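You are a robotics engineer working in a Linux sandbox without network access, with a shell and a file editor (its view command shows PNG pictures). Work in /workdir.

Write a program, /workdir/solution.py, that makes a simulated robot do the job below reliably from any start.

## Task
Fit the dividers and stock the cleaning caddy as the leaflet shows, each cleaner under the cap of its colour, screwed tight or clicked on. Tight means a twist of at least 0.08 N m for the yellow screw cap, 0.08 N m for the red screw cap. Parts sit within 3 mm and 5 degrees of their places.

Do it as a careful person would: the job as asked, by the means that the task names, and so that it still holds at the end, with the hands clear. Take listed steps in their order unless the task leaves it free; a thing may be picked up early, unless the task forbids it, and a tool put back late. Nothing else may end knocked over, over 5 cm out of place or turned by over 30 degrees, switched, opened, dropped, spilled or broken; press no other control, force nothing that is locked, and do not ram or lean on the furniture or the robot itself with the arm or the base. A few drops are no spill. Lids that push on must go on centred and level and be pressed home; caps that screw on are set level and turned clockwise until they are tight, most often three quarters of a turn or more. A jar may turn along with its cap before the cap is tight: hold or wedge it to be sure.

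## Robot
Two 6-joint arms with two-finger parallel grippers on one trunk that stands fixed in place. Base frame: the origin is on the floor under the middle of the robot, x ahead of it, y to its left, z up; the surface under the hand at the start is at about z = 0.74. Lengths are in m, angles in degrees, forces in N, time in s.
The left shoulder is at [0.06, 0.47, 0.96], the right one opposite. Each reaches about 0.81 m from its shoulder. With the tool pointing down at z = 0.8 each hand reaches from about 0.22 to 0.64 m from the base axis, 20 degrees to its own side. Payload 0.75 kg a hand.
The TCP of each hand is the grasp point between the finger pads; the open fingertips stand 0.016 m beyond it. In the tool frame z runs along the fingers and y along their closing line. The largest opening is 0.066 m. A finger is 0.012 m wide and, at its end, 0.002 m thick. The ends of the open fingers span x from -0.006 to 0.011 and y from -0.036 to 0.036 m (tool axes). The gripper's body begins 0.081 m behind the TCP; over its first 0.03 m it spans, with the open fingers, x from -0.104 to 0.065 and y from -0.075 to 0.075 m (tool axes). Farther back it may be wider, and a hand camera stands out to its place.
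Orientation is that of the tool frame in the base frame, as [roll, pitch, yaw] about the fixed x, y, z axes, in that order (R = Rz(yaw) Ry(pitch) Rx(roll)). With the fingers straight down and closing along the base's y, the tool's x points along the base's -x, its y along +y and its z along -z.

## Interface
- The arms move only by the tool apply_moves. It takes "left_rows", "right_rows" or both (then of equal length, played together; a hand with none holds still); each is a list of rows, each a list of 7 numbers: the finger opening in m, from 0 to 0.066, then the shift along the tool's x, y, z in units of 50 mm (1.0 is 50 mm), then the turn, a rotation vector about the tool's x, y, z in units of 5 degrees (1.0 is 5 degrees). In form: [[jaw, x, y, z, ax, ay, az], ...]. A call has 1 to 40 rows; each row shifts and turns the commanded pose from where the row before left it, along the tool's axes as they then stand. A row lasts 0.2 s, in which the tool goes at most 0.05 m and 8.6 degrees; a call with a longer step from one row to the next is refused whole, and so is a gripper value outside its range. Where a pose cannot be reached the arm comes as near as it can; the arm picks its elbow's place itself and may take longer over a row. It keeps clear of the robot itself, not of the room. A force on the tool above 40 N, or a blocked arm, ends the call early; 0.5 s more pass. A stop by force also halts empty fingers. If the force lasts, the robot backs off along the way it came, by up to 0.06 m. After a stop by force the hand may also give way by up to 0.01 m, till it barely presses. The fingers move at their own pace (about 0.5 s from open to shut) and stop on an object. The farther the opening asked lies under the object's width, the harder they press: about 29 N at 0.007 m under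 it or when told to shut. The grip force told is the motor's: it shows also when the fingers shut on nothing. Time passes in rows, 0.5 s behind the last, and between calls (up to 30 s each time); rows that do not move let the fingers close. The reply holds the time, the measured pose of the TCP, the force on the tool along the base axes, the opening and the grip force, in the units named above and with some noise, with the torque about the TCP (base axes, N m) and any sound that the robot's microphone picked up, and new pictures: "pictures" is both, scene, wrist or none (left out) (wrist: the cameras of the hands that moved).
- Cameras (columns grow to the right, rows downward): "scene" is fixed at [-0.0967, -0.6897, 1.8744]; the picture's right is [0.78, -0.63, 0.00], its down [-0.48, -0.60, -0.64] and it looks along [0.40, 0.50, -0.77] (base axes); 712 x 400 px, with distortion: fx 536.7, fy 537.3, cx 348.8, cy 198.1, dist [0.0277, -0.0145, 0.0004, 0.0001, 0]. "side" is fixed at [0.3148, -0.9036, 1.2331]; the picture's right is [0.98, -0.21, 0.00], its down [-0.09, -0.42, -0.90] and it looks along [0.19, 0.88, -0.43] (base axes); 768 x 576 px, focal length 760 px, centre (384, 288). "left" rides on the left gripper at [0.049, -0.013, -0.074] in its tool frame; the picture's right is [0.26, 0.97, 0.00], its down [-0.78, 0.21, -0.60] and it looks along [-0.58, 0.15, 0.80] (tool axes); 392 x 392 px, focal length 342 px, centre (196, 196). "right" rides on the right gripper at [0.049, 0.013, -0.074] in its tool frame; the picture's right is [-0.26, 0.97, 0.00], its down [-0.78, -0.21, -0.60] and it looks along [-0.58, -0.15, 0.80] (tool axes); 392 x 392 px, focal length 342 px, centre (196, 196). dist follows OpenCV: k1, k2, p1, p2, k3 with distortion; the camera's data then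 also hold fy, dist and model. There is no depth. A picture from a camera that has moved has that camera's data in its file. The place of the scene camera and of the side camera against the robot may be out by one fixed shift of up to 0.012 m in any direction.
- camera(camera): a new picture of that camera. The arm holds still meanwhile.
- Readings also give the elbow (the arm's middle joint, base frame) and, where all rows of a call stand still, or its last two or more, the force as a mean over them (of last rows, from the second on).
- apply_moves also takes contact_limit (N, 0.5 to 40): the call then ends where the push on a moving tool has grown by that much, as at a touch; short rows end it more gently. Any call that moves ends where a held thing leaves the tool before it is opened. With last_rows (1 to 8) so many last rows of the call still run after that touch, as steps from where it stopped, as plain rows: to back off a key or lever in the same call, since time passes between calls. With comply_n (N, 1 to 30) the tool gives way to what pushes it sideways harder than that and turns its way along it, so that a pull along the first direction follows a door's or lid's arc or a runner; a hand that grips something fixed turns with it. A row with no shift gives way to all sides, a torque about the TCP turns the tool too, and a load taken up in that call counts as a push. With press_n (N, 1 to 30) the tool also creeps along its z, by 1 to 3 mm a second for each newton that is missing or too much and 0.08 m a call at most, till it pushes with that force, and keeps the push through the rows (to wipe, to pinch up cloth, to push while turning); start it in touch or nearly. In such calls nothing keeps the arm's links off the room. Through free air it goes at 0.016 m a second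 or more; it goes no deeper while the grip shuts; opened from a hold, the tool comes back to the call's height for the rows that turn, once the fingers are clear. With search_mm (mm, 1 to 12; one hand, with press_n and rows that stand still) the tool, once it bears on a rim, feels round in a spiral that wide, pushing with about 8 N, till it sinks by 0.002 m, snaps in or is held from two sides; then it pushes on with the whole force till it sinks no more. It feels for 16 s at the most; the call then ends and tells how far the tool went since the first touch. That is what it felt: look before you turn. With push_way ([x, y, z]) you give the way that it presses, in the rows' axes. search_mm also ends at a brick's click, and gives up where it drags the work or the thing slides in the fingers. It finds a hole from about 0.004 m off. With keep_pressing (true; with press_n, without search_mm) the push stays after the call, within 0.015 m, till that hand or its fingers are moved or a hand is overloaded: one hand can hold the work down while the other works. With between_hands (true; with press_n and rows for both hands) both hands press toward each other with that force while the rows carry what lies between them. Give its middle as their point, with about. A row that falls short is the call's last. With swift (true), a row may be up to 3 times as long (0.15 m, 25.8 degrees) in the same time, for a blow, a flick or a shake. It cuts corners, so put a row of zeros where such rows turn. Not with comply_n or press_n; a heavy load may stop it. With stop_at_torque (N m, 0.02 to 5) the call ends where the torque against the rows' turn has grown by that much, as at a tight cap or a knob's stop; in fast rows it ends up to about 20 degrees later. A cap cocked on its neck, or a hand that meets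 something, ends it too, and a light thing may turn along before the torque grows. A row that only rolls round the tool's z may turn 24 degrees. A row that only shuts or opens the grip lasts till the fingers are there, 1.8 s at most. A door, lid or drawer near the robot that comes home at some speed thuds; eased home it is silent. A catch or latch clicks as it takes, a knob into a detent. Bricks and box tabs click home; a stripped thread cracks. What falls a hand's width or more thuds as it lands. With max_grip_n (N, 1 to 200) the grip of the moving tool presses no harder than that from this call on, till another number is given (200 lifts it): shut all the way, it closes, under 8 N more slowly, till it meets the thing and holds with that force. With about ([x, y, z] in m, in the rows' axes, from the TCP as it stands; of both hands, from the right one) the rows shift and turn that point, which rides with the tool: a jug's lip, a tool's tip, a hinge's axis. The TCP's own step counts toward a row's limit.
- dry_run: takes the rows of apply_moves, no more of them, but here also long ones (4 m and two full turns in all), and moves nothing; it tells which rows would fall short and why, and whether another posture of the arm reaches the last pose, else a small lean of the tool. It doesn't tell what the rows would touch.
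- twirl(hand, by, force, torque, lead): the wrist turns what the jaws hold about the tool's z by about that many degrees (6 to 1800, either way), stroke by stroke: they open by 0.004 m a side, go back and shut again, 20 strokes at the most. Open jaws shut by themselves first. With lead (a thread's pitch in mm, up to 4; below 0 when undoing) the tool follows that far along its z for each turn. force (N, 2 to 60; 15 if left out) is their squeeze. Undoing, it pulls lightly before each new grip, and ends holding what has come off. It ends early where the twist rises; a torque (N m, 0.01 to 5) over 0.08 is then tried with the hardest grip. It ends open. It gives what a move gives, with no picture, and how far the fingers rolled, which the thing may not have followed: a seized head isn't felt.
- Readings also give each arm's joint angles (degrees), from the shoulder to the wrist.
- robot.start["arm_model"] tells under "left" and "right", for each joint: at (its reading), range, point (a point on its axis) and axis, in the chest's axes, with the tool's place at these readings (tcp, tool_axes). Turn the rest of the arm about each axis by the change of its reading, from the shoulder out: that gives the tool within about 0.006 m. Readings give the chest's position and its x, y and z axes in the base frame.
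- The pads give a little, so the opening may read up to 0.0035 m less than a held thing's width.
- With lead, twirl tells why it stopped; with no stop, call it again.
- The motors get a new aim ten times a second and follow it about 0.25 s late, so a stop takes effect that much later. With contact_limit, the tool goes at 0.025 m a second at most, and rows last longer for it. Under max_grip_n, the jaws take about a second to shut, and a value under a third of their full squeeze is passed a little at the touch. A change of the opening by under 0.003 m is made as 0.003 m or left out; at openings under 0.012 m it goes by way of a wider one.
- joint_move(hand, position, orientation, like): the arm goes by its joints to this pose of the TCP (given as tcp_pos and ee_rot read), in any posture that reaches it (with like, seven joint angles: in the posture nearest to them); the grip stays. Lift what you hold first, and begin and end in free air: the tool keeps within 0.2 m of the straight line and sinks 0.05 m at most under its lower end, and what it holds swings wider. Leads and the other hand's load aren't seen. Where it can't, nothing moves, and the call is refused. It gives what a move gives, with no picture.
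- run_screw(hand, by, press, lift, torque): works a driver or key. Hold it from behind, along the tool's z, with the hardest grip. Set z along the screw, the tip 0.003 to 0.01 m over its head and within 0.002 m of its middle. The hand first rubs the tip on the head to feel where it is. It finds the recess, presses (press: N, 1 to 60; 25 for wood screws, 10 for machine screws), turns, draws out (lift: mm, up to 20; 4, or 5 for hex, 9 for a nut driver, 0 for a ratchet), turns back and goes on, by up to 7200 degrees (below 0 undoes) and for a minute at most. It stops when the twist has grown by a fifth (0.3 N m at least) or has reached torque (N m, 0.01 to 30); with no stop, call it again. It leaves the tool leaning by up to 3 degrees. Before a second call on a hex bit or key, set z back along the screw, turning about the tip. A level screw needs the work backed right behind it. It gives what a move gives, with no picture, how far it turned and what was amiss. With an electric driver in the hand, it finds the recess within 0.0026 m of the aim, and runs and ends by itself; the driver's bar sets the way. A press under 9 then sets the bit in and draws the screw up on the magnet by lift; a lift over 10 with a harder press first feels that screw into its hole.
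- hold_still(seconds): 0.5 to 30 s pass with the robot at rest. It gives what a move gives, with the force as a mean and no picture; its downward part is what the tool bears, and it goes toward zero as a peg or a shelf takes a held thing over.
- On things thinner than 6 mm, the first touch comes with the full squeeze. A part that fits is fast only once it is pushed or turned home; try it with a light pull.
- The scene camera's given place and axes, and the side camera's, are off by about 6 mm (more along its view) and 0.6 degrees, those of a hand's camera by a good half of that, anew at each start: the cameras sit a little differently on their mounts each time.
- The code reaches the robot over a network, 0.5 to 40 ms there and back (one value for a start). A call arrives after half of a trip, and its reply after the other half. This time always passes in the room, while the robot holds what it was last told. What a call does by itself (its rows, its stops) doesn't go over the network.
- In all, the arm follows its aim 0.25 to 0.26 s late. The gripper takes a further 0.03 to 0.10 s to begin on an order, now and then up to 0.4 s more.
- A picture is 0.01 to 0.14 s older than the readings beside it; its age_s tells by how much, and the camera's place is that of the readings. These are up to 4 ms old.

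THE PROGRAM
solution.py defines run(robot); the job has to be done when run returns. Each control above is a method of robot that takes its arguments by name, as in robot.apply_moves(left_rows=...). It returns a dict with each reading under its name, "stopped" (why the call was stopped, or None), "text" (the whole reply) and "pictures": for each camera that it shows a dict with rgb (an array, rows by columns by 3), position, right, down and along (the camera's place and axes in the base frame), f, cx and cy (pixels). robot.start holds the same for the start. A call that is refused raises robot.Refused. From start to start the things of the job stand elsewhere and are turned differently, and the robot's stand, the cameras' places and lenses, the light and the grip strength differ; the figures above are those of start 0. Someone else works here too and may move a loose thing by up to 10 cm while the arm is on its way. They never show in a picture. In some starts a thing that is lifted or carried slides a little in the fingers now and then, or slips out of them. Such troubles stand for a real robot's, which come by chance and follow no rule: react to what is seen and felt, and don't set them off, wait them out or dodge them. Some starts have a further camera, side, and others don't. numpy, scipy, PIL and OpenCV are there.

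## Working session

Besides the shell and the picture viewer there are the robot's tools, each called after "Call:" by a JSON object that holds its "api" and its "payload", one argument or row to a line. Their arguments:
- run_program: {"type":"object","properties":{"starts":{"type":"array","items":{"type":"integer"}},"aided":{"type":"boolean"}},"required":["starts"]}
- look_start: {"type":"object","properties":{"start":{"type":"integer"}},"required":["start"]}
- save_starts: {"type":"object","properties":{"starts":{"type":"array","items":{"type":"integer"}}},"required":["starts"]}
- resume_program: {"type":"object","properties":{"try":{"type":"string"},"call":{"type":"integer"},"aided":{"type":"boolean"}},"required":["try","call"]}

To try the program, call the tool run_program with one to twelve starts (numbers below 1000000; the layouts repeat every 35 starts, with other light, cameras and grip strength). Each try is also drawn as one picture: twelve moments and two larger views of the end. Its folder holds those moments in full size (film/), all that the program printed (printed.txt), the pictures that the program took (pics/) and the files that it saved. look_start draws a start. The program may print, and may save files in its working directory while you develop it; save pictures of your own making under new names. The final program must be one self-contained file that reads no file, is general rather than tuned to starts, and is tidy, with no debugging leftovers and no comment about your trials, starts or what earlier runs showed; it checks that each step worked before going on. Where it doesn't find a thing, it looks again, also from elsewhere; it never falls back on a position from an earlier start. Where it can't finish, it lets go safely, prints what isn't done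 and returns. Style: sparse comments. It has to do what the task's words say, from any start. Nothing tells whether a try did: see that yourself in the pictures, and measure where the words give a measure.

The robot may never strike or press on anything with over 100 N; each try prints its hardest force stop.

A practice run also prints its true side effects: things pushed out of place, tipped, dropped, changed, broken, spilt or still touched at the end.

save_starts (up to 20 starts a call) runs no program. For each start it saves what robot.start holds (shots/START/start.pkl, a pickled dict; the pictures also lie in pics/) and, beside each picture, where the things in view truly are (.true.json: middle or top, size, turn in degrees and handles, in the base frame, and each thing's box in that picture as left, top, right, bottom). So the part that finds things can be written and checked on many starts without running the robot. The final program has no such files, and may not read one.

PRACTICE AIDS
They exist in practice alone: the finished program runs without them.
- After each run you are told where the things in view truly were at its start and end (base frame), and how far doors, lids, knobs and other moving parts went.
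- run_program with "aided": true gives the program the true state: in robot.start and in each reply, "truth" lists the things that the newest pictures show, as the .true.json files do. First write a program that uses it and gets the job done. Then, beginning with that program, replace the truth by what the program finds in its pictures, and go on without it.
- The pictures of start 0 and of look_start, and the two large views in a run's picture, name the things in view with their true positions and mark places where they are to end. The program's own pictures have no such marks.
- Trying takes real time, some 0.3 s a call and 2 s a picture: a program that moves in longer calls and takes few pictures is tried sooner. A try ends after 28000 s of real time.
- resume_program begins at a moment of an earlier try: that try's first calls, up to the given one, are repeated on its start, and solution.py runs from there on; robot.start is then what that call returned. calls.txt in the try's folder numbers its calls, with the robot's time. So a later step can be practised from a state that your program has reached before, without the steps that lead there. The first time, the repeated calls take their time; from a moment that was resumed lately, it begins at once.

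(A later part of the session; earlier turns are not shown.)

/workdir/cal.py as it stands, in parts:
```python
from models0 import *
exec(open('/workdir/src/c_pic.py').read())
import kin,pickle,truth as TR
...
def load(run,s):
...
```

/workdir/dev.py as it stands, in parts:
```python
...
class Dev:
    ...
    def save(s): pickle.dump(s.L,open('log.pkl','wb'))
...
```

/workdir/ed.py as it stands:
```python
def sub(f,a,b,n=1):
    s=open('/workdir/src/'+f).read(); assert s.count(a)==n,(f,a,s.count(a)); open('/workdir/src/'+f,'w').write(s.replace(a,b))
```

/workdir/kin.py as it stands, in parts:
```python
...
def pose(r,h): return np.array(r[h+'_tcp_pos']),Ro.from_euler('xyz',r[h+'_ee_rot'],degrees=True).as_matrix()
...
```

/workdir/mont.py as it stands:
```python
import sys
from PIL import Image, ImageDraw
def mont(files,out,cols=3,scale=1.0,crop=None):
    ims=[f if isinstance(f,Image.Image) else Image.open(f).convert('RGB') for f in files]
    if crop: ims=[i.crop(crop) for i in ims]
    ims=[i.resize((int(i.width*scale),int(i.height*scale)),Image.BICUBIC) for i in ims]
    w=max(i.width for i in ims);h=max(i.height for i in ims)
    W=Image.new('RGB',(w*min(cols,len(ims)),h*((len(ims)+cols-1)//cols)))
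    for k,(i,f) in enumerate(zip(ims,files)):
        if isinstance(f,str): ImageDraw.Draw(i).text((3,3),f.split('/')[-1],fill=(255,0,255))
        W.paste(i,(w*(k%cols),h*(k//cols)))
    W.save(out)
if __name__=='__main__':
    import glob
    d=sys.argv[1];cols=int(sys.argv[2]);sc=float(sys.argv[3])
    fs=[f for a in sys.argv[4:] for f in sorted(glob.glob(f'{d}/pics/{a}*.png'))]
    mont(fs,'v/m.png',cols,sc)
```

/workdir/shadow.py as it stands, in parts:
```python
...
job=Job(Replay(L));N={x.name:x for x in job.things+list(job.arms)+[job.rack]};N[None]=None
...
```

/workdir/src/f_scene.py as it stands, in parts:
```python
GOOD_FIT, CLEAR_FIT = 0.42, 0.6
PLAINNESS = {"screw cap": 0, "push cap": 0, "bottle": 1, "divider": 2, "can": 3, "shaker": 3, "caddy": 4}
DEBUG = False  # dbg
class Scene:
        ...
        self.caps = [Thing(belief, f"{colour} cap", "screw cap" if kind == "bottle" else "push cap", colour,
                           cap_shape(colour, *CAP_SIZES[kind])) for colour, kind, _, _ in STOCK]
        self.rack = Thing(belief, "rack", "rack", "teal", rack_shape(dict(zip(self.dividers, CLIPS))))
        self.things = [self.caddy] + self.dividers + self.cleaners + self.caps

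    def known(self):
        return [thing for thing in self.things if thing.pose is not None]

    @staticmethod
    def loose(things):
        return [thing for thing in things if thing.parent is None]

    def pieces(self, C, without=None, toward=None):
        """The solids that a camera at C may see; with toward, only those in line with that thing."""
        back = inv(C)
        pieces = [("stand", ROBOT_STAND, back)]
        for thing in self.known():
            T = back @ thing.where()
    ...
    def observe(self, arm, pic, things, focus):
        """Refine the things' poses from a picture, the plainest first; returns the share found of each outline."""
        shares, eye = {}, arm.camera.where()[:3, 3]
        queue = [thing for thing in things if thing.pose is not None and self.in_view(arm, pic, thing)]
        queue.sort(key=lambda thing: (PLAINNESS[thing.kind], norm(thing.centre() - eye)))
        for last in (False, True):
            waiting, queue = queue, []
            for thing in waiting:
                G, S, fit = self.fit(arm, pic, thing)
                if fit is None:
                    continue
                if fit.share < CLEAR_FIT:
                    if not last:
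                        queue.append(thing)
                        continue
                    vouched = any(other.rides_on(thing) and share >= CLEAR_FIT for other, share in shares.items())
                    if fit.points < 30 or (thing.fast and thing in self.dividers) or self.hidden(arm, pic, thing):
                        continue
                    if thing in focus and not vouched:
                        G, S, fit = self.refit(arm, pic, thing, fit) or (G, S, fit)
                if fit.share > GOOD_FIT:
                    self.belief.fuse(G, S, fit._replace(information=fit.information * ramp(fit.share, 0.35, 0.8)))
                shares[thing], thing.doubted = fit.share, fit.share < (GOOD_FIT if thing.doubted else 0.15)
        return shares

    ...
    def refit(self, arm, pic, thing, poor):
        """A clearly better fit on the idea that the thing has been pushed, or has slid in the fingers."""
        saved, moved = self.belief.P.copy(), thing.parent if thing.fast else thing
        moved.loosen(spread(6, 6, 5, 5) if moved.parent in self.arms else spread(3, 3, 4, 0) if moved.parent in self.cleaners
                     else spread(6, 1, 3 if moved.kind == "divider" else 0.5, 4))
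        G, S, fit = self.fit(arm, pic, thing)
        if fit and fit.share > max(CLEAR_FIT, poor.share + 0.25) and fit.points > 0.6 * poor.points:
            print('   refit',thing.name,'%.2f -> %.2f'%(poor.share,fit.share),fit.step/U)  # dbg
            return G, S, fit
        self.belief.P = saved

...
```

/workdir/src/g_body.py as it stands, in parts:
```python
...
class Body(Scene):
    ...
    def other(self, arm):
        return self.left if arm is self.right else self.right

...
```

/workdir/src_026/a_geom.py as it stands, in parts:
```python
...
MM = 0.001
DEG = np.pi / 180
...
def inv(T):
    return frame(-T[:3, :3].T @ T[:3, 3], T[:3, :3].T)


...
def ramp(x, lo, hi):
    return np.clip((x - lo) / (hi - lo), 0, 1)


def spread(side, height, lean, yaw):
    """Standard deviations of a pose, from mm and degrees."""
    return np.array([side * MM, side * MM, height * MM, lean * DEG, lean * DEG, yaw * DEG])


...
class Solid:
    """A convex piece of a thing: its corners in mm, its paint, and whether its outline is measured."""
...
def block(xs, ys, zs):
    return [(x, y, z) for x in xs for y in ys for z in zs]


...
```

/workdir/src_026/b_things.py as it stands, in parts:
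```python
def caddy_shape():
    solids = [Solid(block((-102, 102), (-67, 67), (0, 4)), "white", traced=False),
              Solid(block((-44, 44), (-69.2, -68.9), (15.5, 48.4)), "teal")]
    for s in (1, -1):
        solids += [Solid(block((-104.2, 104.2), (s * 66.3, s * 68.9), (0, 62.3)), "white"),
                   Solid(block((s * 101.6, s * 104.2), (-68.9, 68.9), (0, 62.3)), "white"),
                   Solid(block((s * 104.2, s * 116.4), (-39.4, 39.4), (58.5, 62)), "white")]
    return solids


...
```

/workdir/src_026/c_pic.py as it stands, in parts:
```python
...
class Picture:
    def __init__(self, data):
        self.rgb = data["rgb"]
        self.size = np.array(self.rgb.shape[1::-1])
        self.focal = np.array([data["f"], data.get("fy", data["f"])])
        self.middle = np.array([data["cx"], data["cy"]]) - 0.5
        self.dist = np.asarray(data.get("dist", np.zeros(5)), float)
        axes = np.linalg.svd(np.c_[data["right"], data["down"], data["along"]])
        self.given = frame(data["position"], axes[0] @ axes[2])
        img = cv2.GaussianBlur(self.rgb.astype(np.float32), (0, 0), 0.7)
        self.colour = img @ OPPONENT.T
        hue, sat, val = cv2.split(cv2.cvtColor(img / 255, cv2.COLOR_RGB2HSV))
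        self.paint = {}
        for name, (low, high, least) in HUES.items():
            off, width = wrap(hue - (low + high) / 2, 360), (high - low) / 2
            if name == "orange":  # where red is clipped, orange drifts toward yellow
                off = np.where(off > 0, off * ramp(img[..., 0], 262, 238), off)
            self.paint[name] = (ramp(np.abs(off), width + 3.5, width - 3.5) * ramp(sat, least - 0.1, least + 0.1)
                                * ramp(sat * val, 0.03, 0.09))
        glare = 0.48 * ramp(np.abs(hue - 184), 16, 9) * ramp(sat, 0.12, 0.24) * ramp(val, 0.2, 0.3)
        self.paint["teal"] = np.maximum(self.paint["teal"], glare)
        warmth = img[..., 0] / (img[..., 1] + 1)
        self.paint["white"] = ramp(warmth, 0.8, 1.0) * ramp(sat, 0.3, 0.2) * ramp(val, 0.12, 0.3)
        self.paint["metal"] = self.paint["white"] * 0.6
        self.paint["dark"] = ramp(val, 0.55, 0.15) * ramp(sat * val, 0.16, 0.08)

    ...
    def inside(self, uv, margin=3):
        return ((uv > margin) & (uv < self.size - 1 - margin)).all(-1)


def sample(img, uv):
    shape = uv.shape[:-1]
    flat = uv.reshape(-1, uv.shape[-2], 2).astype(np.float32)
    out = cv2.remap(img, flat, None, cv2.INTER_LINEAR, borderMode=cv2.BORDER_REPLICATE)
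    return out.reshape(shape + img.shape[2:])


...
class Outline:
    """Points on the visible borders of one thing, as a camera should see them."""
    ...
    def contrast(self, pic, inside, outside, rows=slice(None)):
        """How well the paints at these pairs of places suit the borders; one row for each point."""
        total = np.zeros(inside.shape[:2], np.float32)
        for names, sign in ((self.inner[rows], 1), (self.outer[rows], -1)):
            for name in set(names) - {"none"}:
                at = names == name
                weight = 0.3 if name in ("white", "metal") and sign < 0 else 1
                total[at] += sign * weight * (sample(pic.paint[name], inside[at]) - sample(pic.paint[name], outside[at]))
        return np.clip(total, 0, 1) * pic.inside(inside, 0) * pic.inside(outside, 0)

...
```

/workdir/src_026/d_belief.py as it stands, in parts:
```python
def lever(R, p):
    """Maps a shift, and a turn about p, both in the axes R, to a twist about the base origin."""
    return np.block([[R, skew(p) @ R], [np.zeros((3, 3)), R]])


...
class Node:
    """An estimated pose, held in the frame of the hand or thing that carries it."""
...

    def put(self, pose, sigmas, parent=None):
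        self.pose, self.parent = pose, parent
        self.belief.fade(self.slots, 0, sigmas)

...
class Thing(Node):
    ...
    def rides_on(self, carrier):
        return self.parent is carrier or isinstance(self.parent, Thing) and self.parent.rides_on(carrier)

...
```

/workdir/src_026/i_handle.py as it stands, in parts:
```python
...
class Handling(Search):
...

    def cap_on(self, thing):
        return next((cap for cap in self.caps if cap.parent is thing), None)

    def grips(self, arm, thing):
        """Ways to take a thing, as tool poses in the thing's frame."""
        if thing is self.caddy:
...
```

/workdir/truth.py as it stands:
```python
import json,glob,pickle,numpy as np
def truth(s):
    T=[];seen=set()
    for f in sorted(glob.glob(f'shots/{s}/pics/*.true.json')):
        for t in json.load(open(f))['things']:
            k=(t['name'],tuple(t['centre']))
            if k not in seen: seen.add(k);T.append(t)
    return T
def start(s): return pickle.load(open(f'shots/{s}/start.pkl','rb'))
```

```bash
cd /workdir && python3 - <<'E'
from ed import sub
sub('f_scene.py','''                    vouched = any(other.rides_on(thing) and share >= CLEAR_FIT for other, share in shares.items())
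''','')
sub('f_scene.py','''                    if thing in focus and not vouched:
''','''                    if thing in focus and shares.get(self.cap_on(thing), 0) < CLEAR_FIT:
''')
sub('i_handle.py','''    def cap_on(self, thing):
        return next((cap for cap in self.caps if cap.parent is thing), None)

''','')
sub('f_scene.py','''    @staticmethod
    def loose(''','''    def cap_on(self, thing):
        return next((cap for cap in self.caps if cap.parent is thing), None)

    @staticmethod
    def loose(''')
E
cat > v/pA.py <<'E'
PLAINNESS.update({"caddy":2,"divider":4})
E
export OMP_NUM_THREADS=1; (python3 shadow.py 026 > v/o1 &  PATCH=v/pA.py TAG=A python3 shadow.py 026 > v/o2; wait); cat v/o1 v/o2; grep -n -A1 "refit" v/shadow_026A.txt | grep -v '^--' | cut -c1-200
```

```text
held div         n   26  median 1.3  p90 2.7  max 3.2  >2.5: 4
held cleaner     n   31  median 1.6  p90 4.1  max 7.1  >2.5: 7
held cap         n   22  median 1.1  p90 1.6  max 4.3  >2.5: 1
resting cleaner  n  903  median 1.3  p90 2.3  max 6.2  >2.5: 47
resting cap      n  513  median 0.3  p90 0.6  max 3.0  >2.5: 2
refits 18 48s
held div         n   26  median 1.6  p90 3.1  max 7.9  >2.5: 5
held cleaner     n   31  median 1.4  p90 3.6  max 7.3  >2.5: 5
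held cap         n   22  median 0.8  p90 1.5  max 1.6  >2.5: 0
resting cleaner  n  903  median 0.9  p90 1.7  max 4.9  >2.5: 5
resting cap      n  513  median 0.4  p90 0.7  max 3.0  >2.5: 2
refits 15 47s
1:   refit blue can 0.09 -> 0.85 [ -6.05  20.77  12.27  -0.52   0.10   0.44]
2:   refit blue can 0.50 -> 0.85 [ -8.97   5.89   3.89  -0.37  -0.05   0.66]
3-15 r cacad:1.00 
17:   refit long divider 0.54 -> 1.00 [  1.74  -2.56  -2.31   4.53   1.52   1.31]
18-64 l cacad:0.92 lodiv:1.00 ERR long divider* [-0.2, -2.7, 9.2]
43:   refit short divider 1 0.58 -> 0.90 [ -1.35   1.83  10.67   0.88  -1.75  -0.06]
44-120 r orcap:1.00 cacad:0.71 sh1:0.90 ERR short divider 1* [2.5, 7.5, -3.0]
46:   refit caddy 0.50 -> 0.97 [ -1.55  -2.25  -4.37  -0.35   0.86  -0.47]
47-123 r sh1:0.71 cacad:0.97 ERR short divider 1* [-1.1, 2.7, 1.5]
62:   refit short divider 1 0.51 -> 1.00 [  4.63  -1.13  -0.53   3.17   3.95   1.84]
63-168 l cacad:0.69 lodiv:0.83 sh1:1.00 
65:   refit purple cap 0.04 -> 0.74 [ 10.49  29.63  16.54  -0.03   0.30  -0.72]
66-180 l yecap:1.00 sh2:0.91 grcap:1.00 pucap:0.74 recap:1.00 
67:   refit blue cap 0.07 -> 0.97 [ 13.59  28.04  14.95   0.06   0.38  -0.84]
68-182 l pucap:0.88 recap:1.00 cacad:0.93 sh1:0.74 orcap:1.00 blcap:0.97 
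82:   refit short divider 2 0.57 -> 0.82 [  2.61   3.07   1.57  -4.01   5.75   1.88]
83-222 r pucap:0.96 orcap:1.00 recap:1.00 yecap:1.00 cacad:0.66 sh1:0.81 lodiv:0.63 sh2:0.82 ERR short divider 2 [-1.8, 1.4, -0.9]
86:   refit caddy 0.31 -> 0.69 [ -2.93   0.33   5.88  -0.62   0.02  -0.05]
87-234 l yebot:0.87 sh1:1.00 cacad:0.69 ERR yellow bottle* [-0.3, 4.4, -0.1]
91:   refit caddy 0.30 -> 0.69 [ -0.75   1.25   5.83   0.06  -0.40   0.04]
92-242 l yebot:0.69 sh1:0.73 cacad:0.69 ERR yellow bottle* [0.5, 8.1, 1.2]
93:   refit yellow bottle 0.16 -> 0.65 [ -2.04  -2.34  -5.26   5.21  -2.40  -0.35]
94-243 r yecap:0.95 lodiv:0.93 yebot:0.65 ERR yellow bottle* [0.5, 7.3, 2.5]
95:   refit caddy 0.31 -> 0.66 [ -0.63   0.99   4.12   0.12  -0.29   0.05]
96-246 l yebot:0.70 sh1:1.00 cacad:0.66 ERR yellow bottle* [-0.8, 8.5, 1.0]
188:   refit green cap 0.37 -> 0.98 [  0.03   2.08  -0.99 -12.52  -0.06  -3.84]
189-538 l yecap:1.00 yebot:0.85 pusha:0.75 sh2:0.62 grcap:0.98 cacad:0.55 blcan:0.45 
206:   refit caddy 0.34 -> 0.92 [  1.06  -1.79  -0.88   0.60   0.55   0.30]
207-595 l grcap:0.85 yecap:1.00 blcap:1.00 yebot:0.76 pusha:0.61 blcan:0.74 orcan:0.79 cacad:0.92 grsha:0.11 
```

```bash
cd /workdir && sed -i 's/"bottle": 1, "divider": 2, "can": 3, "shaker": 3, "caddy": 4/"bottle": 1, "caddy": 2, "can": 3, "shaker": 3, "divider": 4/' src/f_scene.py && cat > v/a.py <<'E'
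from lib import *
L=pickle.load(open('runs/026_start27/log.pkl','rb'))
ims=[]
for n,h,box in ((234,'left',(30,40,290,300)),(59,'right',(40,40,340,340)),(58,'left',(0,0,392,392)),(106,'right',(40,40,340,340))):
    ims.append(Image.fromarray(L[n][2]['pictures'][h]['rgb']).crop(box).resize((780,780),Image.BICUBIC))
m=Image.new('RGB',(1560,1560))
for k,i in enumerate(ims): m.paste(i,(k%2*780,k//2*780))
m.save('v/m.png')
E
PYTHONPATH=. python3 v/a.py
```

```text
Traceback (most recent call last):
  File "/workdir/v/a.py", line 1, in <module>
    from lib import *
  File "/workdir/lib.py", line 2, in <module>
    for _f in sorted(glob.glob('/workdir/src/*.py')): exec(compile(open(_f).read(),_f,'exec'))
                                                      ~~~~^^^^^^^^^^^^^^^^^^^^^^^^^^^^^^^^^^^^
  File "/workdir/src/a_geom.py", line 5, in <module>
    import cv2
ModuleNotFoundError: No module named 'cv2'
```

View /workdir/v/m.png

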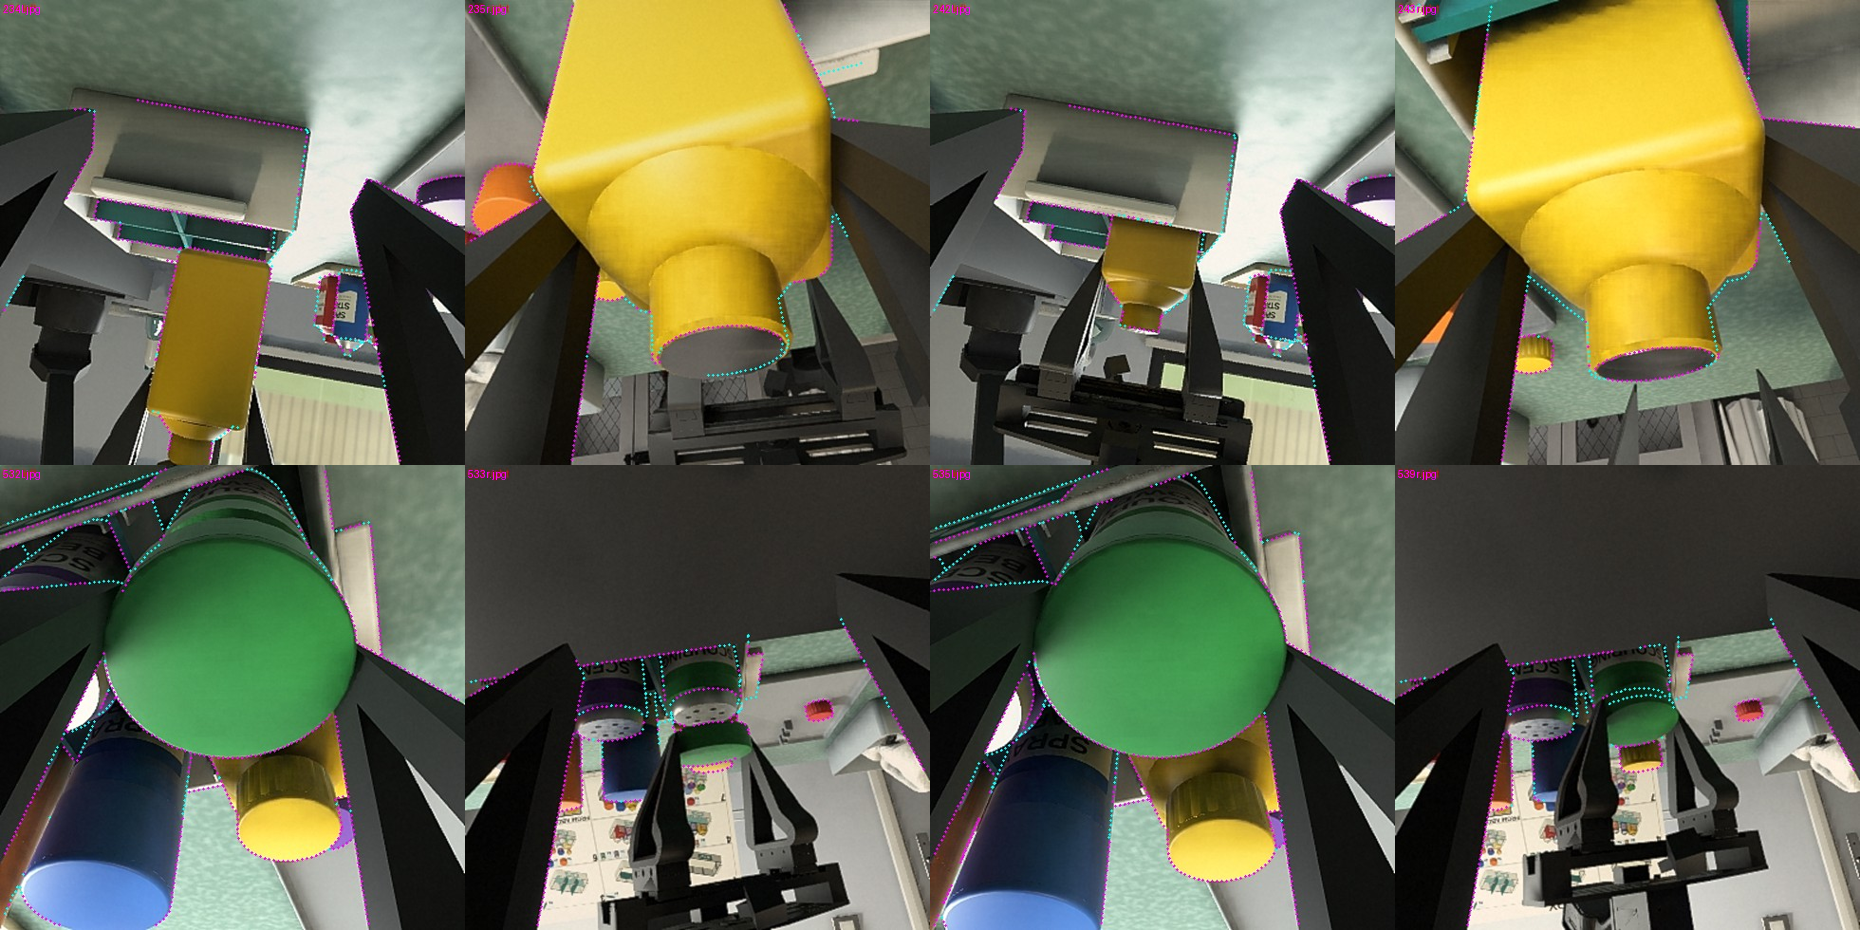

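```bash
cd /workdir && python3 - < v/a.py
```

```text
(no output)
```

View /workdir/v/m.png

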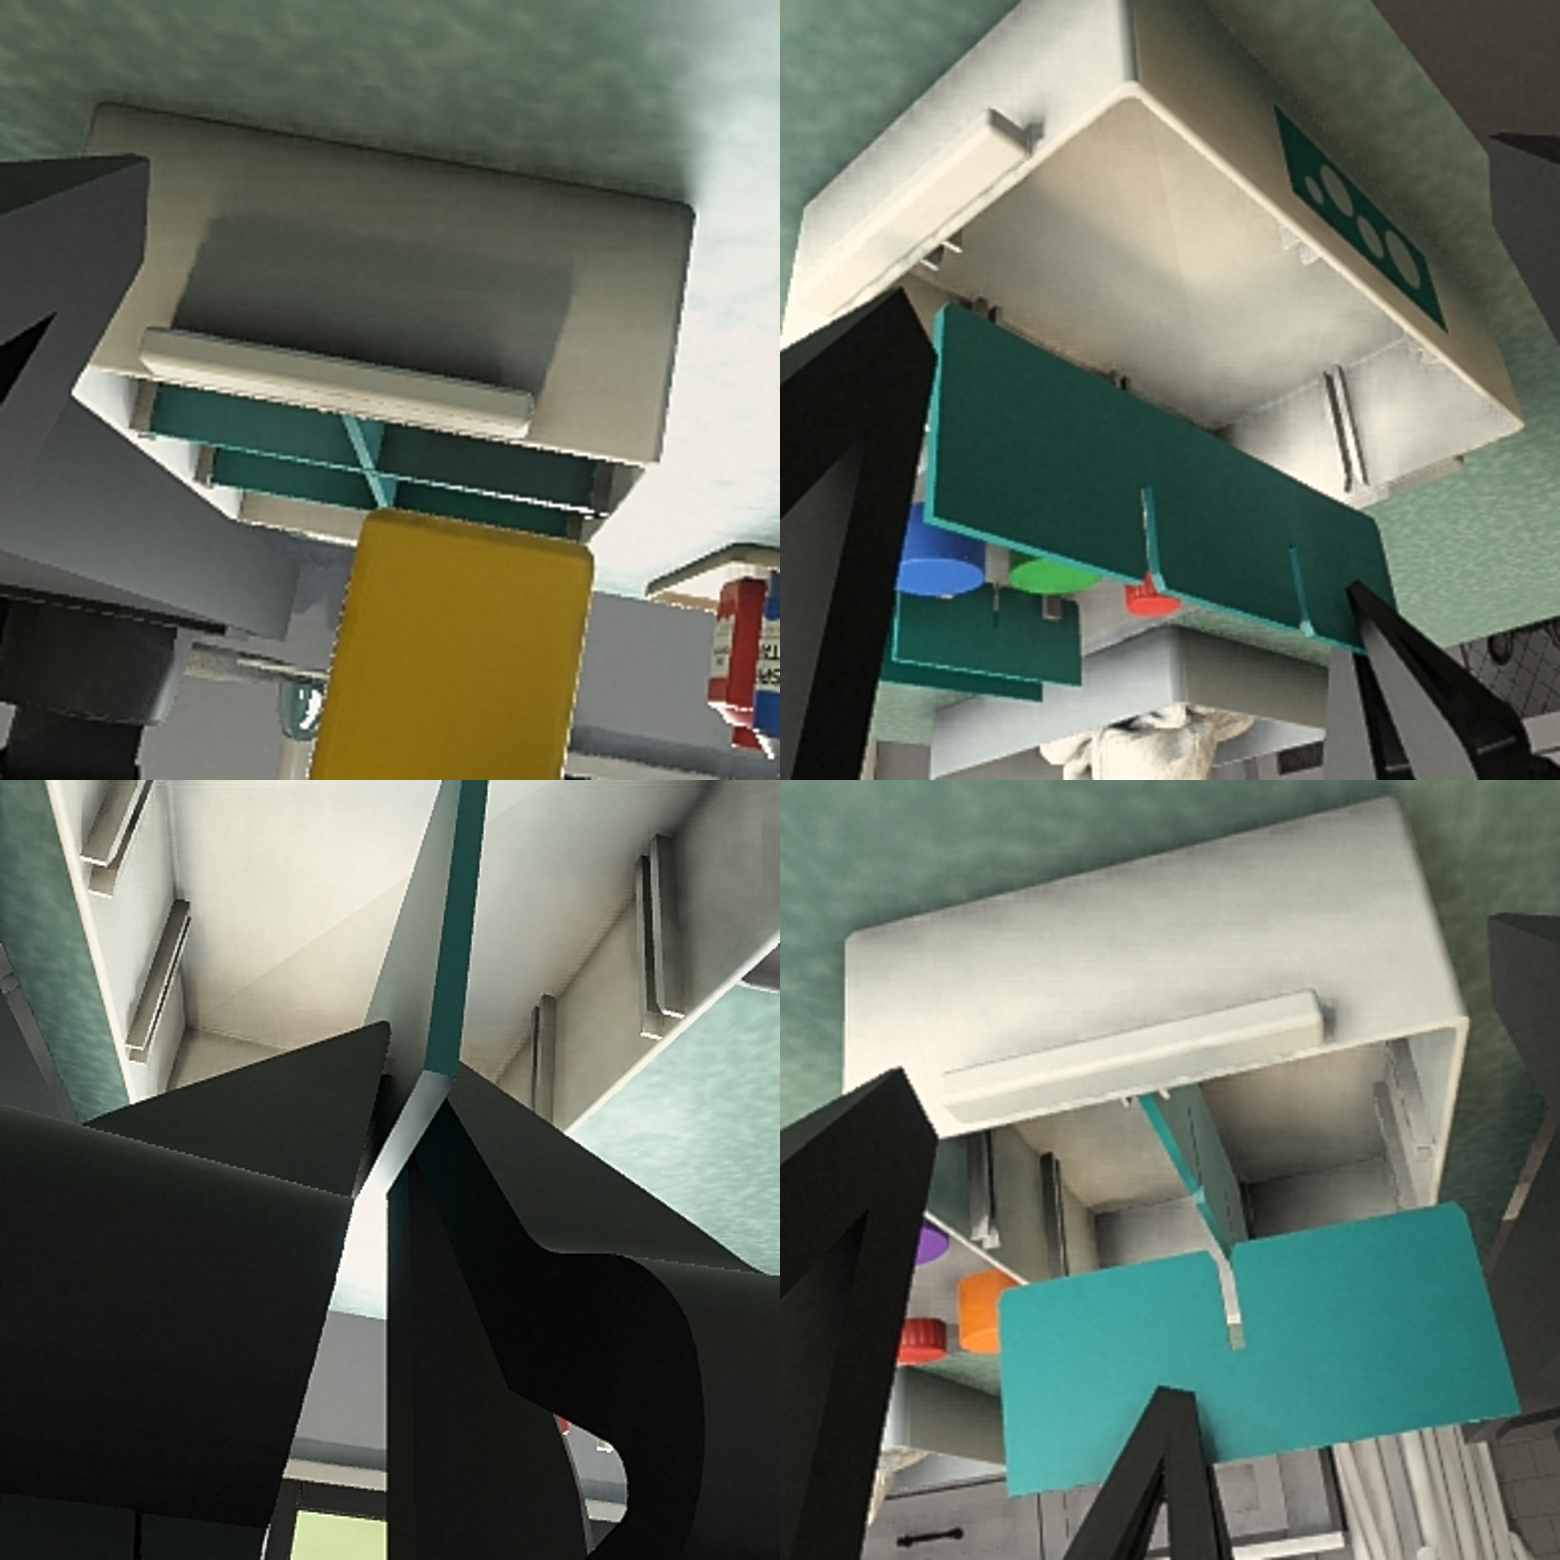

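```bash
cd /workdir && python3 - <<'E'
from ed import sub
sub('b_things.py','''                   Solid(block((s * 104.2, s * 116.4), (-39.4, 39.4), (58.5, 62)), "white")]
''','''                   Solid(block((s * 104.2, s * 116.4), (-39.4, 39.4), (58.5, 62)), "white"),
                   Solid(block((s * 96, s * 102), (-4.5, 4.5), (4, 57)), "white", traced=False)]
        solids += [Solid(block((x - 4.5, x + 4.5), (s * 60.7, s * 67), (4, 57)), "white", traced=False) for x in (-34.5, 34.5)]
''')
sub('d_belief.py','''    def put(self, pose''','''    def slide(self, share):
        """Allow for a held thing's slip: it shifts between the pads and swings about the line through them."""
        B = np.linalg.inv(lever(np.eye(3), self.pose[:3, 3])) * SLIP * share
        self.belief.P[np.ix_(self.slots, self.slots)] += B @ B.T

    def put(self, pose''')
sub('d_belief.py','''def lever(R, p):''','''SLIP = np.array([4 * MM, 0.7 * MM, 6 * MM, 1.5 * DEG, 6 * DEG, 1.5 * DEG])


def lever(R, p):''')
sub('f_scene.py','''        moved.loosen(spread(6, 6, 5, 5) if moved.parent in self.arms else spread(3, 3, 4, 0) if moved.parent in self.cleaners
                     else spread(6, 1, 3 if moved.kind == "divider" else 0.5, 4))
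''','''        if moved.parent in self.arms:
            moved.slide(1)
        else:
            moved.loosen(spread(3, 3, 4, 0) if moved.parent in self.cleaners else spread(6, 1, 3 if moved.kind == "divider" else 0.5, 4))
''')
E
cat > v/pA.py <<'E'
_i=Picture.__init__
def init(s,d):
    _i(s,d);img=cv2.GaussianBlur(s.rgb.astype(np.float32),(0,0),0.7);s.paint['none']=ramp(img.min(2),190,235)
Picture.__init__=init
def contrast(self, pic, inside, outside, rows=slice(None)):
        total = np.zeros(inside.shape[:2], np.float32)
        for names, sign in ((self.inner[rows], 1), (self.outer[rows], -1)):
            for name in set(names):
                at = names == name
                weight = 0.3 if name in ("white", "metal") and sign < 0 else 1
                c= sign * weight * (sample(pic.paint[name], inside[at]) - sample(pic.paint[name], outside[at]))
                total[at] += np.maximum(c,0)*0.6 if name=='none' else c
        return np.clip(total, 0, 1) * pic.inside(inside, 0) * pic.inside(outside, 0)
Outline.contrast=contrast
E
cat > v/p0.py <<'E'
_lo=Node.loosen
def loosen(s,sig):
    if s.parent in job.arms and np.allclose(sig,spread(0.5,0.5,1,1)): s.slide(0.25)
    elif s.parent in job.arms and np.allclose(sig,spread(0.5,1,1,0)): s.slide(0.3)
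    else: _lo(s,sig)
Node.loosen=loosen
E
cat v/p0.py >> v/pA.py
export OMP_NUM_THREADS=1; (PATCH=v/p0.py python3 shadow.py 026 > v/o1 &  PATCH=v/pA.py TAG=A python3 shadow.py 026 > v/o2; wait); cat v/o1 v/o2; grep -E "refit|ERR" v/shadow_026A.txt | cut -c1-200
```

```text
held div         n   26  median 1.1  p90 1.7  max 2.8  >2.5: 1
held cleaner     n   31  median 1.3  p90 6.0  max 7.5  >2.5: 5
held cap         n   22  median 0.9  p90 1.4  max 1.6  >2.5: 0
resting cleaner  n  903  median 0.8  p90 1.6  max 6.8  >2.5: 6
resting cap      n  513  median 0.2  p90 0.4  max 3.6  >2.5: 2
refits 11 48s
held div         n   26  median 0.8  p90 1.7  max 2.7  >2.5: 1
held cleaner     n   31  median 1.0  p90 3.0  max 6.3  >2.5: 4
held cap         n   22  median 1.0  p90 1.7  max 4.1  >2.5: 1
resting cleaner  n  903  median 0.8  p90 1.5  max 3.1  >2.5: 2
resting cap      n  513  median 0.3  p90 0.6  max 4.4  >2.5: 2
refits 10 52s
   refit blue can 0.11 -> 0.85 [ -5.51  18.80  11.07  -0.52   0.23   0.22]
   refit blue can 0.50 -> 0.85 [ -8.96   5.92   3.90  -0.33  -0.46   1.33]
64 l cacad:0.96 lodiv:0.64 ERR long divider* [-0.1, -1.9, 3.7]
122 l sh1:0.96 ERR short divider 1* [0.1, -7.1, -0.2]
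153 r orcap:1.00 cacad:0.76 sh1:0.94 lodiv:0.86 ERR short divider 1* [-1.1, -2.2, -0.7]
   refit short divider 1 0.58 -> 1.00 [  2.98  -2.12  -1.10   3.96   2.73   1.67]
   refit purple cap 0.02 -> 0.71 [ 10.08  29.67  16.91  -0.08   0.28  -0.55]
   refit blue cap 0.03 -> 0.97 [ 13.32  28.01  14.92   0.06   0.35  -0.79]
203 r cacad:0.98 sh1:0.91 sh2:0.98 ERR short divider 2* [-2.6, 0.5, 0.4]
205 l cacad:0.97 ERR short divider 2* [-2.0, -1.5, 0.8]
   refit caddy 0.52 -> 0.85 [ -1.44   0.48   5.69  -0.10  -1.11  -0.12]
234 l yebot:0.87 sh1:0.87 cacad:0.85 ERR yellow bottle* [-0.4, 4.2, 0.3]
235 r orcap:1.00 yebot:0.72 ERR yellow bottle* [-0.5, 5.8, 0.2]
239 l yebot:0.83 cacad:0.91 sh1:0.87 ERR yellow bottle* [-0.3, 5.9, 0.7]
240 r orcap:1.00 yebot:0.71 ERR yellow bottle* [-0.5, 6.3, 0.6]
   refit caddy 0.37 -> 0.90 [  0.26   1.32   6.03   0.03   0.13   0.04]
242 l yebot:0.74 sh1:0.79 cacad:0.90 ERR yellow bottle* [0.0, 6.8, 1.7]
   refit yellow bottle 0.10 -> 0.64 [ -1.56  -2.89  -5.57   5.72  -2.12  -0.08]
243 r yecap:0.95 yebot:0.64 ERR yellow bottle* [-0.3, 6.2, 2.8]
300 l yebot:0.96 cacad:0.93 blcan:0.94 orcan:0.97 ERR orange can* [-1.5, -2.3, -2.0]
310 l yebot:1.00 cacad:0.95 blcan:0.96 orcan:1.00 ERR orange can* [1.2, 2.8, -1.4]
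320 l orcap:1.00 yebot:1.00 cacad:0.78 grsha:0.98 blcan:0.84 orcan:0.93 lodiv:0.93 ERR green shaker* [-2.5, -0.8, 2.0]
324 r orcap:1.00 blcap:1.00 grcap:1.00 recap:1.00 cacad:0.83 grsha:0.78 sh2:0.74 ERR green shaker* [-2.1, -0.9, 1.4]
347 r orcap:1.00 blcap:1.00 grcap:1.00 recap:1.00 yecap:1.00 pusha:0.93 orcan:0.74 grsha:0.96 sh1:0.95 lodiv:0.73 cacad:0.38 ERR green shaker [-1.8, -1.3, 0.4]
349 l pucap:0.90 yebot:0.94 cacad:0.93 blcan:0.82 grsha:0.97 pusha:1.00 orcan:0.91 ERR green shaker [-1.8, -1.3, 0.4]
350 r grcap:1.00 yecap:1.00 yebot:0.70 pusha:0.86 blcan:0.87 grsha:0.87 sh1:0.96 cacad:0.62 ERR green shaker [-1.7, -1.4, 0.3]
356 l pucap:0.90 yebot:0.96 cacad:0.94 blcan:0.86 grsha:0.97 pusha:1.00 orcan:0.91 ERR green shaker [-1.7, -1.4, 0.3]
382 l blcap:1.00 rebot:0.79 pusha:0.97 blcan:0.87 orcan:0.89 sh1:0.81 cacad:0.55 ERR red bottle* [2.5, -0.7, -0.5]
435 l yecap:0.73 pucap:1.00 blcap:1.00 yebot:0.91 cacad:0.90 blcan:0.62 pusha:0.69 sh2:0.70 lodiv:0.89 ERR yellow cap* [-1.8, 1.0, 3.8]
   refit caddy 0.15 -> 0.63 [ -0.32   1.25   2.74  -0.03  -0.82   0.23]
533 r grcap:1.00 blcap:0.94 recap:1.00 grsha:0.83 pusha:0.79 cacad:0.63 ERR green cap* [-4.1, 0.4, -1.0]
   refit green cap 0.55 -> 0.98 [  0.03   2.08  -1.08 -12.81  -1.93  -0.87]
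720 l recap:0.73 pucap:1.00 orcap:1.00 cacad:0.77 lodiv:0.62 rebot:0.42 ERR red bottle* [-2.7, 3.6, 1.1]; red cap [3.3, -2.9, 0.3]
721 r orcap:1.00 rebot:1.00 cacad:0.92 orcan:1.00 ERR red bottle* [-1.2, 2.7, -1.2]; red cap [3.0, -2.8, 0.6]
```

```bash
cd /workdir && python3 - <<'E'
from ed import sub
sub('c_pic.py','''        self.paint["dark"] =''','''        self.paint["none"] = ramp(img.min(2), 190, 235)  # glare on the table
        self.paint["dark"] =''')
sub('c_pic.py','''            for name in set(names) - {"none"}:
                at = names == name
                weight = 0.3 if name in ("white", "metal") and sign < 0 else 1
                total[at] += sign * weight * (sample(pic.paint[name], inside[at]) - sample(pic.paint[name], outside[at]))
''','''            for name in set(names):
                at = names == name
                step = sign * (sample(pic.paint[name], inside[at]) - sample(pic.paint[name], outside[at]))
                faint = name in ("white", "metal") and sign < 0
                total[at] += 0.6 * np.maximum(step, 0) if name == "none" else 0.3 * step if faint else step
''')
E
for w in "1.5,1.5,0.3,0.3" "2.2,2.2,0.4,0.4"; do (cat v/p0.py; echo "WOBBLE=spread($w)") > v/p_$w.py; done
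export OMP_NUM_THREADS=1; (PATCH=v/p_1.5,1.5,0.3,0.3.py python3 shadow.py 026 > v/o1 &  PATCH=v/p_2.2,2.2,0.4,0.4.py TAG=A python3 shadow.py 026 > v/o2; wait); cat v/o1 v/o2; grep -E "refit|ERR" v/shadow_026.txt | cut -c1-200
```

```text
held div         n   26  median 0.8  p90 1.7  max 2.7  >2.5: 1
held cleaner     n   31  median 1.0  p90 3.0  max 6.3  >2.5: 4
held cap         n   22  median 1.0  p90 1.7  max 4.1  >2.5: 1
resting cleaner  n  903  median 0.8  p90 1.5  max 3.1  >2.5: 2
resting cap      n  513  median 0.3  p90 0.6  max 4.4  >2.5: 2
refits 10 51s
held div         n   26  median 0.8  p90 1.7  max 2.7  >2.5: 1
held cleaner     n   31  median 1.0  p90 3.0  max 6.3  >2.5: 4
held cap         n   22  median 1.0  p90 1.7  max 4.1  >2.5: 1
resting cleaner  n  903  median 0.8  p90 1.5  max 3.1  >2.5: 2
resting cap      n  513  median 0.3  p90 0.6  max 4.4  >2.5: 2
refits 10 51s
   refit blue can 0.11 -> 0.85 [ -5.51  18.80  11.07  -0.52   0.23   0.22]
   refit blue can 0.50 -> 0.85 [ -8.96   5.92   3.90  -0.33  -0.46   1.33]
64 l cacad:0.96 lodiv:0.64 ERR long divider* [-0.1, -1.9, 3.7]
122 l sh1:0.96 ERR short divider 1* [0.1, -7.1, -0.2]
153 r orcap:1.00 cacad:0.76 sh1:0.94 lodiv:0.86 ERR short divider 1* [-1.1, -2.2, -0.7]
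   refit short divider 1 0.58 -> 1.00 [  2.98  -2.12  -1.10   3.96   2.73   1.67]
   refit purple cap 0.02 -> 0.71 [ 10.08  29.67  16.91  -0.08   0.28  -0.55]
   refit blue cap 0.03 -> 0.97 [ 13.32  28.01  14.92   0.06   0.35  -0.79]
203 r cacad:0.98 sh1:0.91 sh2:0.98 ERR short divider 2* [-2.6, 0.5, 0.4]
205 l cacad:0.97 ERR short divider 2* [-2.0, -1.5, 0.8]
   refit caddy 0.52 -> 0.85 [ -1.44   0.48   5.69  -0.10  -1.11  -0.12]
234 l yebot:0.87 sh1:0.87 cacad:0.85 ERR yellow bottle* [-0.4, 4.2, 0.3]
235 r orcap:1.00 yebot:0.72 ERR yellow bottle* [-0.5, 5.8, 0.2]
239 l yebot:0.83 cacad:0.91 sh1:0.87 ERR yellow bottle* [-0.3, 5.9, 0.7]
240 r orcap:1.00 yebot:0.71 ERR yellow bottle* [-0.5, 6.3, 0.6]
   refit caddy 0.37 -> 0.90 [  0.26   1.32   6.03   0.03   0.13   0.04]
242 l yebot:0.74 sh1:0.79 cacad:0.90 ERR yellow bottle* [0.0, 6.8, 1.7]
   refit yellow bottle 0.10 -> 0.64 [ -1.56  -2.89  -5.57   5.72  -2.12  -0.08]
243 r yecap:0.95 yebot:0.64 ERR yellow bottle* [-0.3, 6.2, 2.8]
300 l yebot:0.96 cacad:0.93 blcan:0.94 orcan:0.97 ERR orange can* [-1.5, -2.3, -2.0]
310 l yebot:1.00 cacad:0.95 blcan:0.96 orcan:1.00 ERR orange can* [1.2, 2.8, -1.4]
320 l orcap:1.00 yebot:1.00 cacad:0.78 grsha:0.98 blcan:0.84 orcan:0.93 lodiv:0.93 ERR green shaker* [-2.5, -0.8, 2.0]
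324 r orcap:1.00 blcap:1.00 grcap:1.00 recap:1.00 cacad:0.83 grsha:0.78 sh2:0.74 ERR green shaker* [-2.1, -0.9, 1.4]
347 r orcap:1.00 blcap:1.00 grcap:1.00 recap:1.00 yecap:1.00 pusha:0.93 orcan:0.74 grsha:0.96 sh1:0.95 lodiv:0.73 cacad:0.38 ERR green shaker [-1.8, -1.3, 0.4]
349 l pucap:0.90 yebot:0.94 cacad:0.93 blcan:0.82 grsha:0.97 pusha:1.00 orcan:0.91 ERR green shaker [-1.8, -1.3, 0.4]
350 r grcap:1.00 yecap:1.00 yebot:0.70 pusha:0.86 blcan:0.87 grsha:0.87 sh1:0.96 cacad:0.62 ERR green shaker [-1.7, -1.4, 0.3]
356 l pucap:0.90 yebot:0.96 cacad:0.94 blcan:0.86 grsha:0.97 pusha:1.00 orcan:0.91 ERR green shaker [-1.7, -1.4, 0.3]
382 l blcap:1.00 rebot:0.79 pusha:0.97 blcan:0.87 orcan:0.89 sh1:0.81 cacad:0.55 ERR red bottle* [2.5, -0.7, -0.5]
435 l yecap:0.73 pucap:1.00 blcap:1.00 yebot:0.91 cacad:0.90 blcan:0.62 pusha:0.69 sh2:0.70 lodiv:0.89 ERR yellow cap* [-1.8, 1.0, 3.8]
   refit caddy 0.15 -> 0.63 [ -0.32   1.25   2.74  -0.03  -0.82   0.23]
533 r grcap:1.00 blcap:0.94 recap:1.00 grsha:0.83 pusha:0.79 cacad:0.63 ERR green cap* [-4.1, 0.4, -1.0]
   refit green cap 0.55 -> 0.98 [  0.03   2.08  -1.08 -12.81  -1.93  -0.87]
720 l recap:0.73 pucap:1.00 orcap:1.00 cacad:0.77 lodiv:0.62 rebot:0.42 ERR red bottle* [-2.7, 3.6, 1.1]; red cap [3.3, -2.9, 0.3]
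721 r orcap:1.00 rebot:1.00 cacad:0.92 orcan:1.00 ERR red bottle* [-1.2, 2.7, -1.2]; red cap [3.0, -2.8, 0.6]
```

```bash
cd /workdir && for w in "1.5,1.5,0.3,0.3" "2.2,2.2,0.4,0.4"; do (cat v/p0.py; echo "WOBBLE[:]=spread($w)") > v/p_$w.py; done
export OMP_NUM_THREADS=1; (PATCH=v/p_1.5,1.5,0.3,0.3.py python3 shadow.py 026 > v/o1 &  PATCH=v/p_2.2,2.2,0.4,0.4.py TAG=A python3 shadow.py 026 > v/o2; wait); cat v/o1 v/o2; grep -E "refit|ERR" v/shadow_026.txt | cut -c1-200
```

```text
held div         n   26  median 1.1  p90 2.2  max 2.6  >2.5: 1
held cleaner     n   31  median 1.2  p90 2.9  max 3.8  >2.5: 4
held cap         n   22  median 0.9  p90 1.6  max 1.8  >2.5: 0
resting cleaner  n  903  median 0.8  p90 1.5  max 4.7  >2.5: 4
resting cap      n  513  median 0.3  p90 0.4  max 3.5  >2.5: 2
refits 8 51s
held div         n   26  median 1.2  p90 2.1  max 2.7  >2.5: 2
held cleaner     n   31  median 1.4  p90 2.1  max 3.3  >2.5: 2
held cap         n   22  median 1.1  p90 2.0  max 3.2  >2.5: 1
resting cleaner  n  903  median 1.0  p90 1.8  max 3.0  >2.5: 5
resting cap      n  513  median 0.3  p90 0.5  max 2.2  >2.5: 0
refits 12 52s
   refit blue can 0.16 -> 0.81 [ -6.31  21.93  12.98  -0.53   0.01   0.58]
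   refit blue can 0.48 -> 0.85 [ -9.33   5.88   3.91  -0.35  -0.23   0.96]
64 l cacad:0.96 lodiv:0.53 ERR long divider* [-0.4, -3.0, 6.0]
119 l sh1:1.00 lodiv:0.83 ERR short divider 1* [-1.6, -1.9, -0.2]
120 r orcap:1.00 cacad:0.98 sh1:0.97 ERR short divider 1* [-1.4, -1.8, 0.6]
122 l sh1:0.96 ERR short divider 1* [-0.6, -8.1, 0.6]
152 l sh1:0.89 lodiv:0.61 ERR short divider 1* [0.9, -2.0, 0.9]
153 r cacad:0.98 sh1:0.94 lodiv:0.90 ERR short divider 1* [-0.5, -2.3, -0.0]
165 r pucap:0.97 blcap:1.00 orcap:0.97 yecap:1.00 lodiv:0.73 sh2:0.70 cacad:0.52 sh1:0.55 grcap:1.00 ERR short divider 1 [-0.8, -2.1, -0.2]
168 l cacad:0.69 lodiv:0.91 sh1:0.62 ERR short divider 1* [-1.0, -2.3, 0.0]
   refit purple cap 0.02 -> 0.71 [ 10.11  30.09  17.32  -0.12   0.24  -0.48]
   refit blue cap 0.03 -> 0.97 [ 13.41  28.36  14.96  -0.00   0.05  -0.13]
203 r cacad:0.98 sh1:0.91 sh2:0.96 ERR short divider 2* [-2.5, 0.8, 0.3]
205 l cacad:0.98 ERR short divider 2* [-1.9, -1.3, 0.8]
   refit caddy 0.53 -> 0.83 [ -2.63   0.07   5.65  -0.06  -1.24  -0.06]
234 l yebot:0.85 sh1:1.00 cacad:0.83 ERR yellow bottle* [-0.1, 2.7, 0.4]
235 r orcap:0.96 yebot:0.71 ERR yellow bottle* [-0.3, 3.8, 0.4]
239 l yebot:0.84 cacad:0.89 sh1:0.87 ERR yellow bottle* [-0.2, 2.8, 0.6]
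240 r orcap:1.00 yebot:0.71 ERR yellow bottle* [-0.4, 3.4, 0.6]
242 l pucap:0.93 yebot:0.78 cacad:0.62 sh1:0.79 ERR yellow bottle* [1.3, -2.1, 1.1]
   refit yellow bottle 0.12 -> 0.64 [ -1.61  -3.00  -5.66   5.81  -2.21  -0.05]
243 r yecap:0.95 lodiv:0.93 yebot:0.64 ERR yellow bottle* [0.9, -3.1, 2.1]
   refit caddy 0.37 -> 0.90 [  0.94   2.14  10.38  -0.26   0.23   0.06]
246 l yebot:0.68 sh1:0.79 cacad:0.90 ERR yellow bottle* [-1.2, 3.9, 0.7]
247 r yecap:0.89 lodiv:0.96 sh2:0.86 yebot:0.60 ERR yellow bottle* [-1.4, 2.6, 0.5]
251 r yecap:0.89 yebot:0.62 lodiv:0.95 sh2:0.96 ERR yellow bottle* [-1.3, 1.8, 0.1]
260 l yebot:0.70 cacad:0.90 sh1:0.87 ERR yellow bottle* [-2.4, 4.1, -0.1]
261 r orcap:1.00 yecap:1.00 yebot:0.93 ERR yellow bottle* [-2.2, 2.8, -0.2]
263 r rebot:0.82 blcan:0.72 orcan:0.97 pusha:0.88 ERR yellow bottle [-2.3, 2.8, -0.2]
270 l yebot:0.95 cacad:0.70 blcan:0.94 sh1:0.94 lodiv:0.85 ERR blue can* [-3.1, 0.4, 1.4]
300 l yebot:0.96 cacad:0.94 blcan:0.96 orcan:0.97 ERR orange can* [-2.5, -2.9, -2.1]
327 r orcap:1.00 grcap:0.95 recap:0.94 yebot:0.68 grsha:0.73 cacad:0.50 ERR green shaker* [2.3, -0.3, -1.4]
344 r orcap:0.96 blcap:1.00 grcap:1.00 recap:1.00 yecap:1.00 pusha:0.87 orcan:0.66 sh1:0.98 lodiv:0.62 cacad:0.25 blcan:0.62 grsha:1.00 ERR green shaker [-1.9, -1.2, 0.4]
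346 l pucap:0.90 yebot:0.98 cacad:0.94 pusha:1.00 blcan:0.84 grsha:1.00 orcan:0.95 ERR green shaker [-1.9, -1.2, 0.3]
347 r orcap:1.00 blcap:1.00 grcap:1.00 recap:1.00 yecap:1.00 pusha:0.90 orcan:0.71 grsha:0.64 sh1:0.95 lodiv:0.65 cacad:0.19 ERR green shaker [-1.9, -1.2, 0.3]
349 l pucap:0.90 yebot:0.96 cacad:0.95 blcan:0.82 grsha:0.97 pusha:1.00 orcan:0.91 ERR green shaker [-1.9, -1.3, 0.3]
350 r grcap:1.00 yecap:1.00 yebot:0.70 pusha:0.85 blcan:0.87 grsha:0.90 sh1:0.98 cacad:0.59 ERR green shaker [-1.8, -1.4, 0.3]
356 l pucap:0.90 yebot:0.98 cacad:0.95 blcan:0.86 grsha:0.97 pusha:1.00 orcan:0.91 ERR green shaker [-1.8, -1.4, 0.3]
382 l blcap:1.00 rebot:0.79 pusha:0.97 blcan:0.87 orcan:0.88 sh1:0.86 cacad:0.55 ERR red bottle* [2.7, -0.8, -0.6]
393 l yecap:1.00 pucap:0.94 blcap:1.00 cacad:1.00 lodiv:0.92 yebot:0.23 blcan:0.45 ERR yellow cap* [0.8, -2.1, -1.1]
435 l yecap:0.81 pucap:1.00 blcap:1.00 yebot:0.86 cacad:0.89 blcan:0.63 pusha:0.73 sh2:0.77 lodiv:0.92 ERR yellow cap* [-1.7, 1.0, 3.9]
   refit green cap 0.52 -> 0.97 [  0.02   2.10  -1.13 -12.62  -1.93  -0.83]
720 l recap:0.75 pucap:1.00 orcap:1.00 cacad:0.77 lodiv:0.62 rebot:0.45 ERR red bottle* [-1.3, 1.8, -0.9]; red cap [2.8, -2.0, 0.3]
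721 r orcap:1.00 rebot:0.95 cacad:0.94 orcan:1.00 ERR red cap [2.3, -1.7, 0.4]
```

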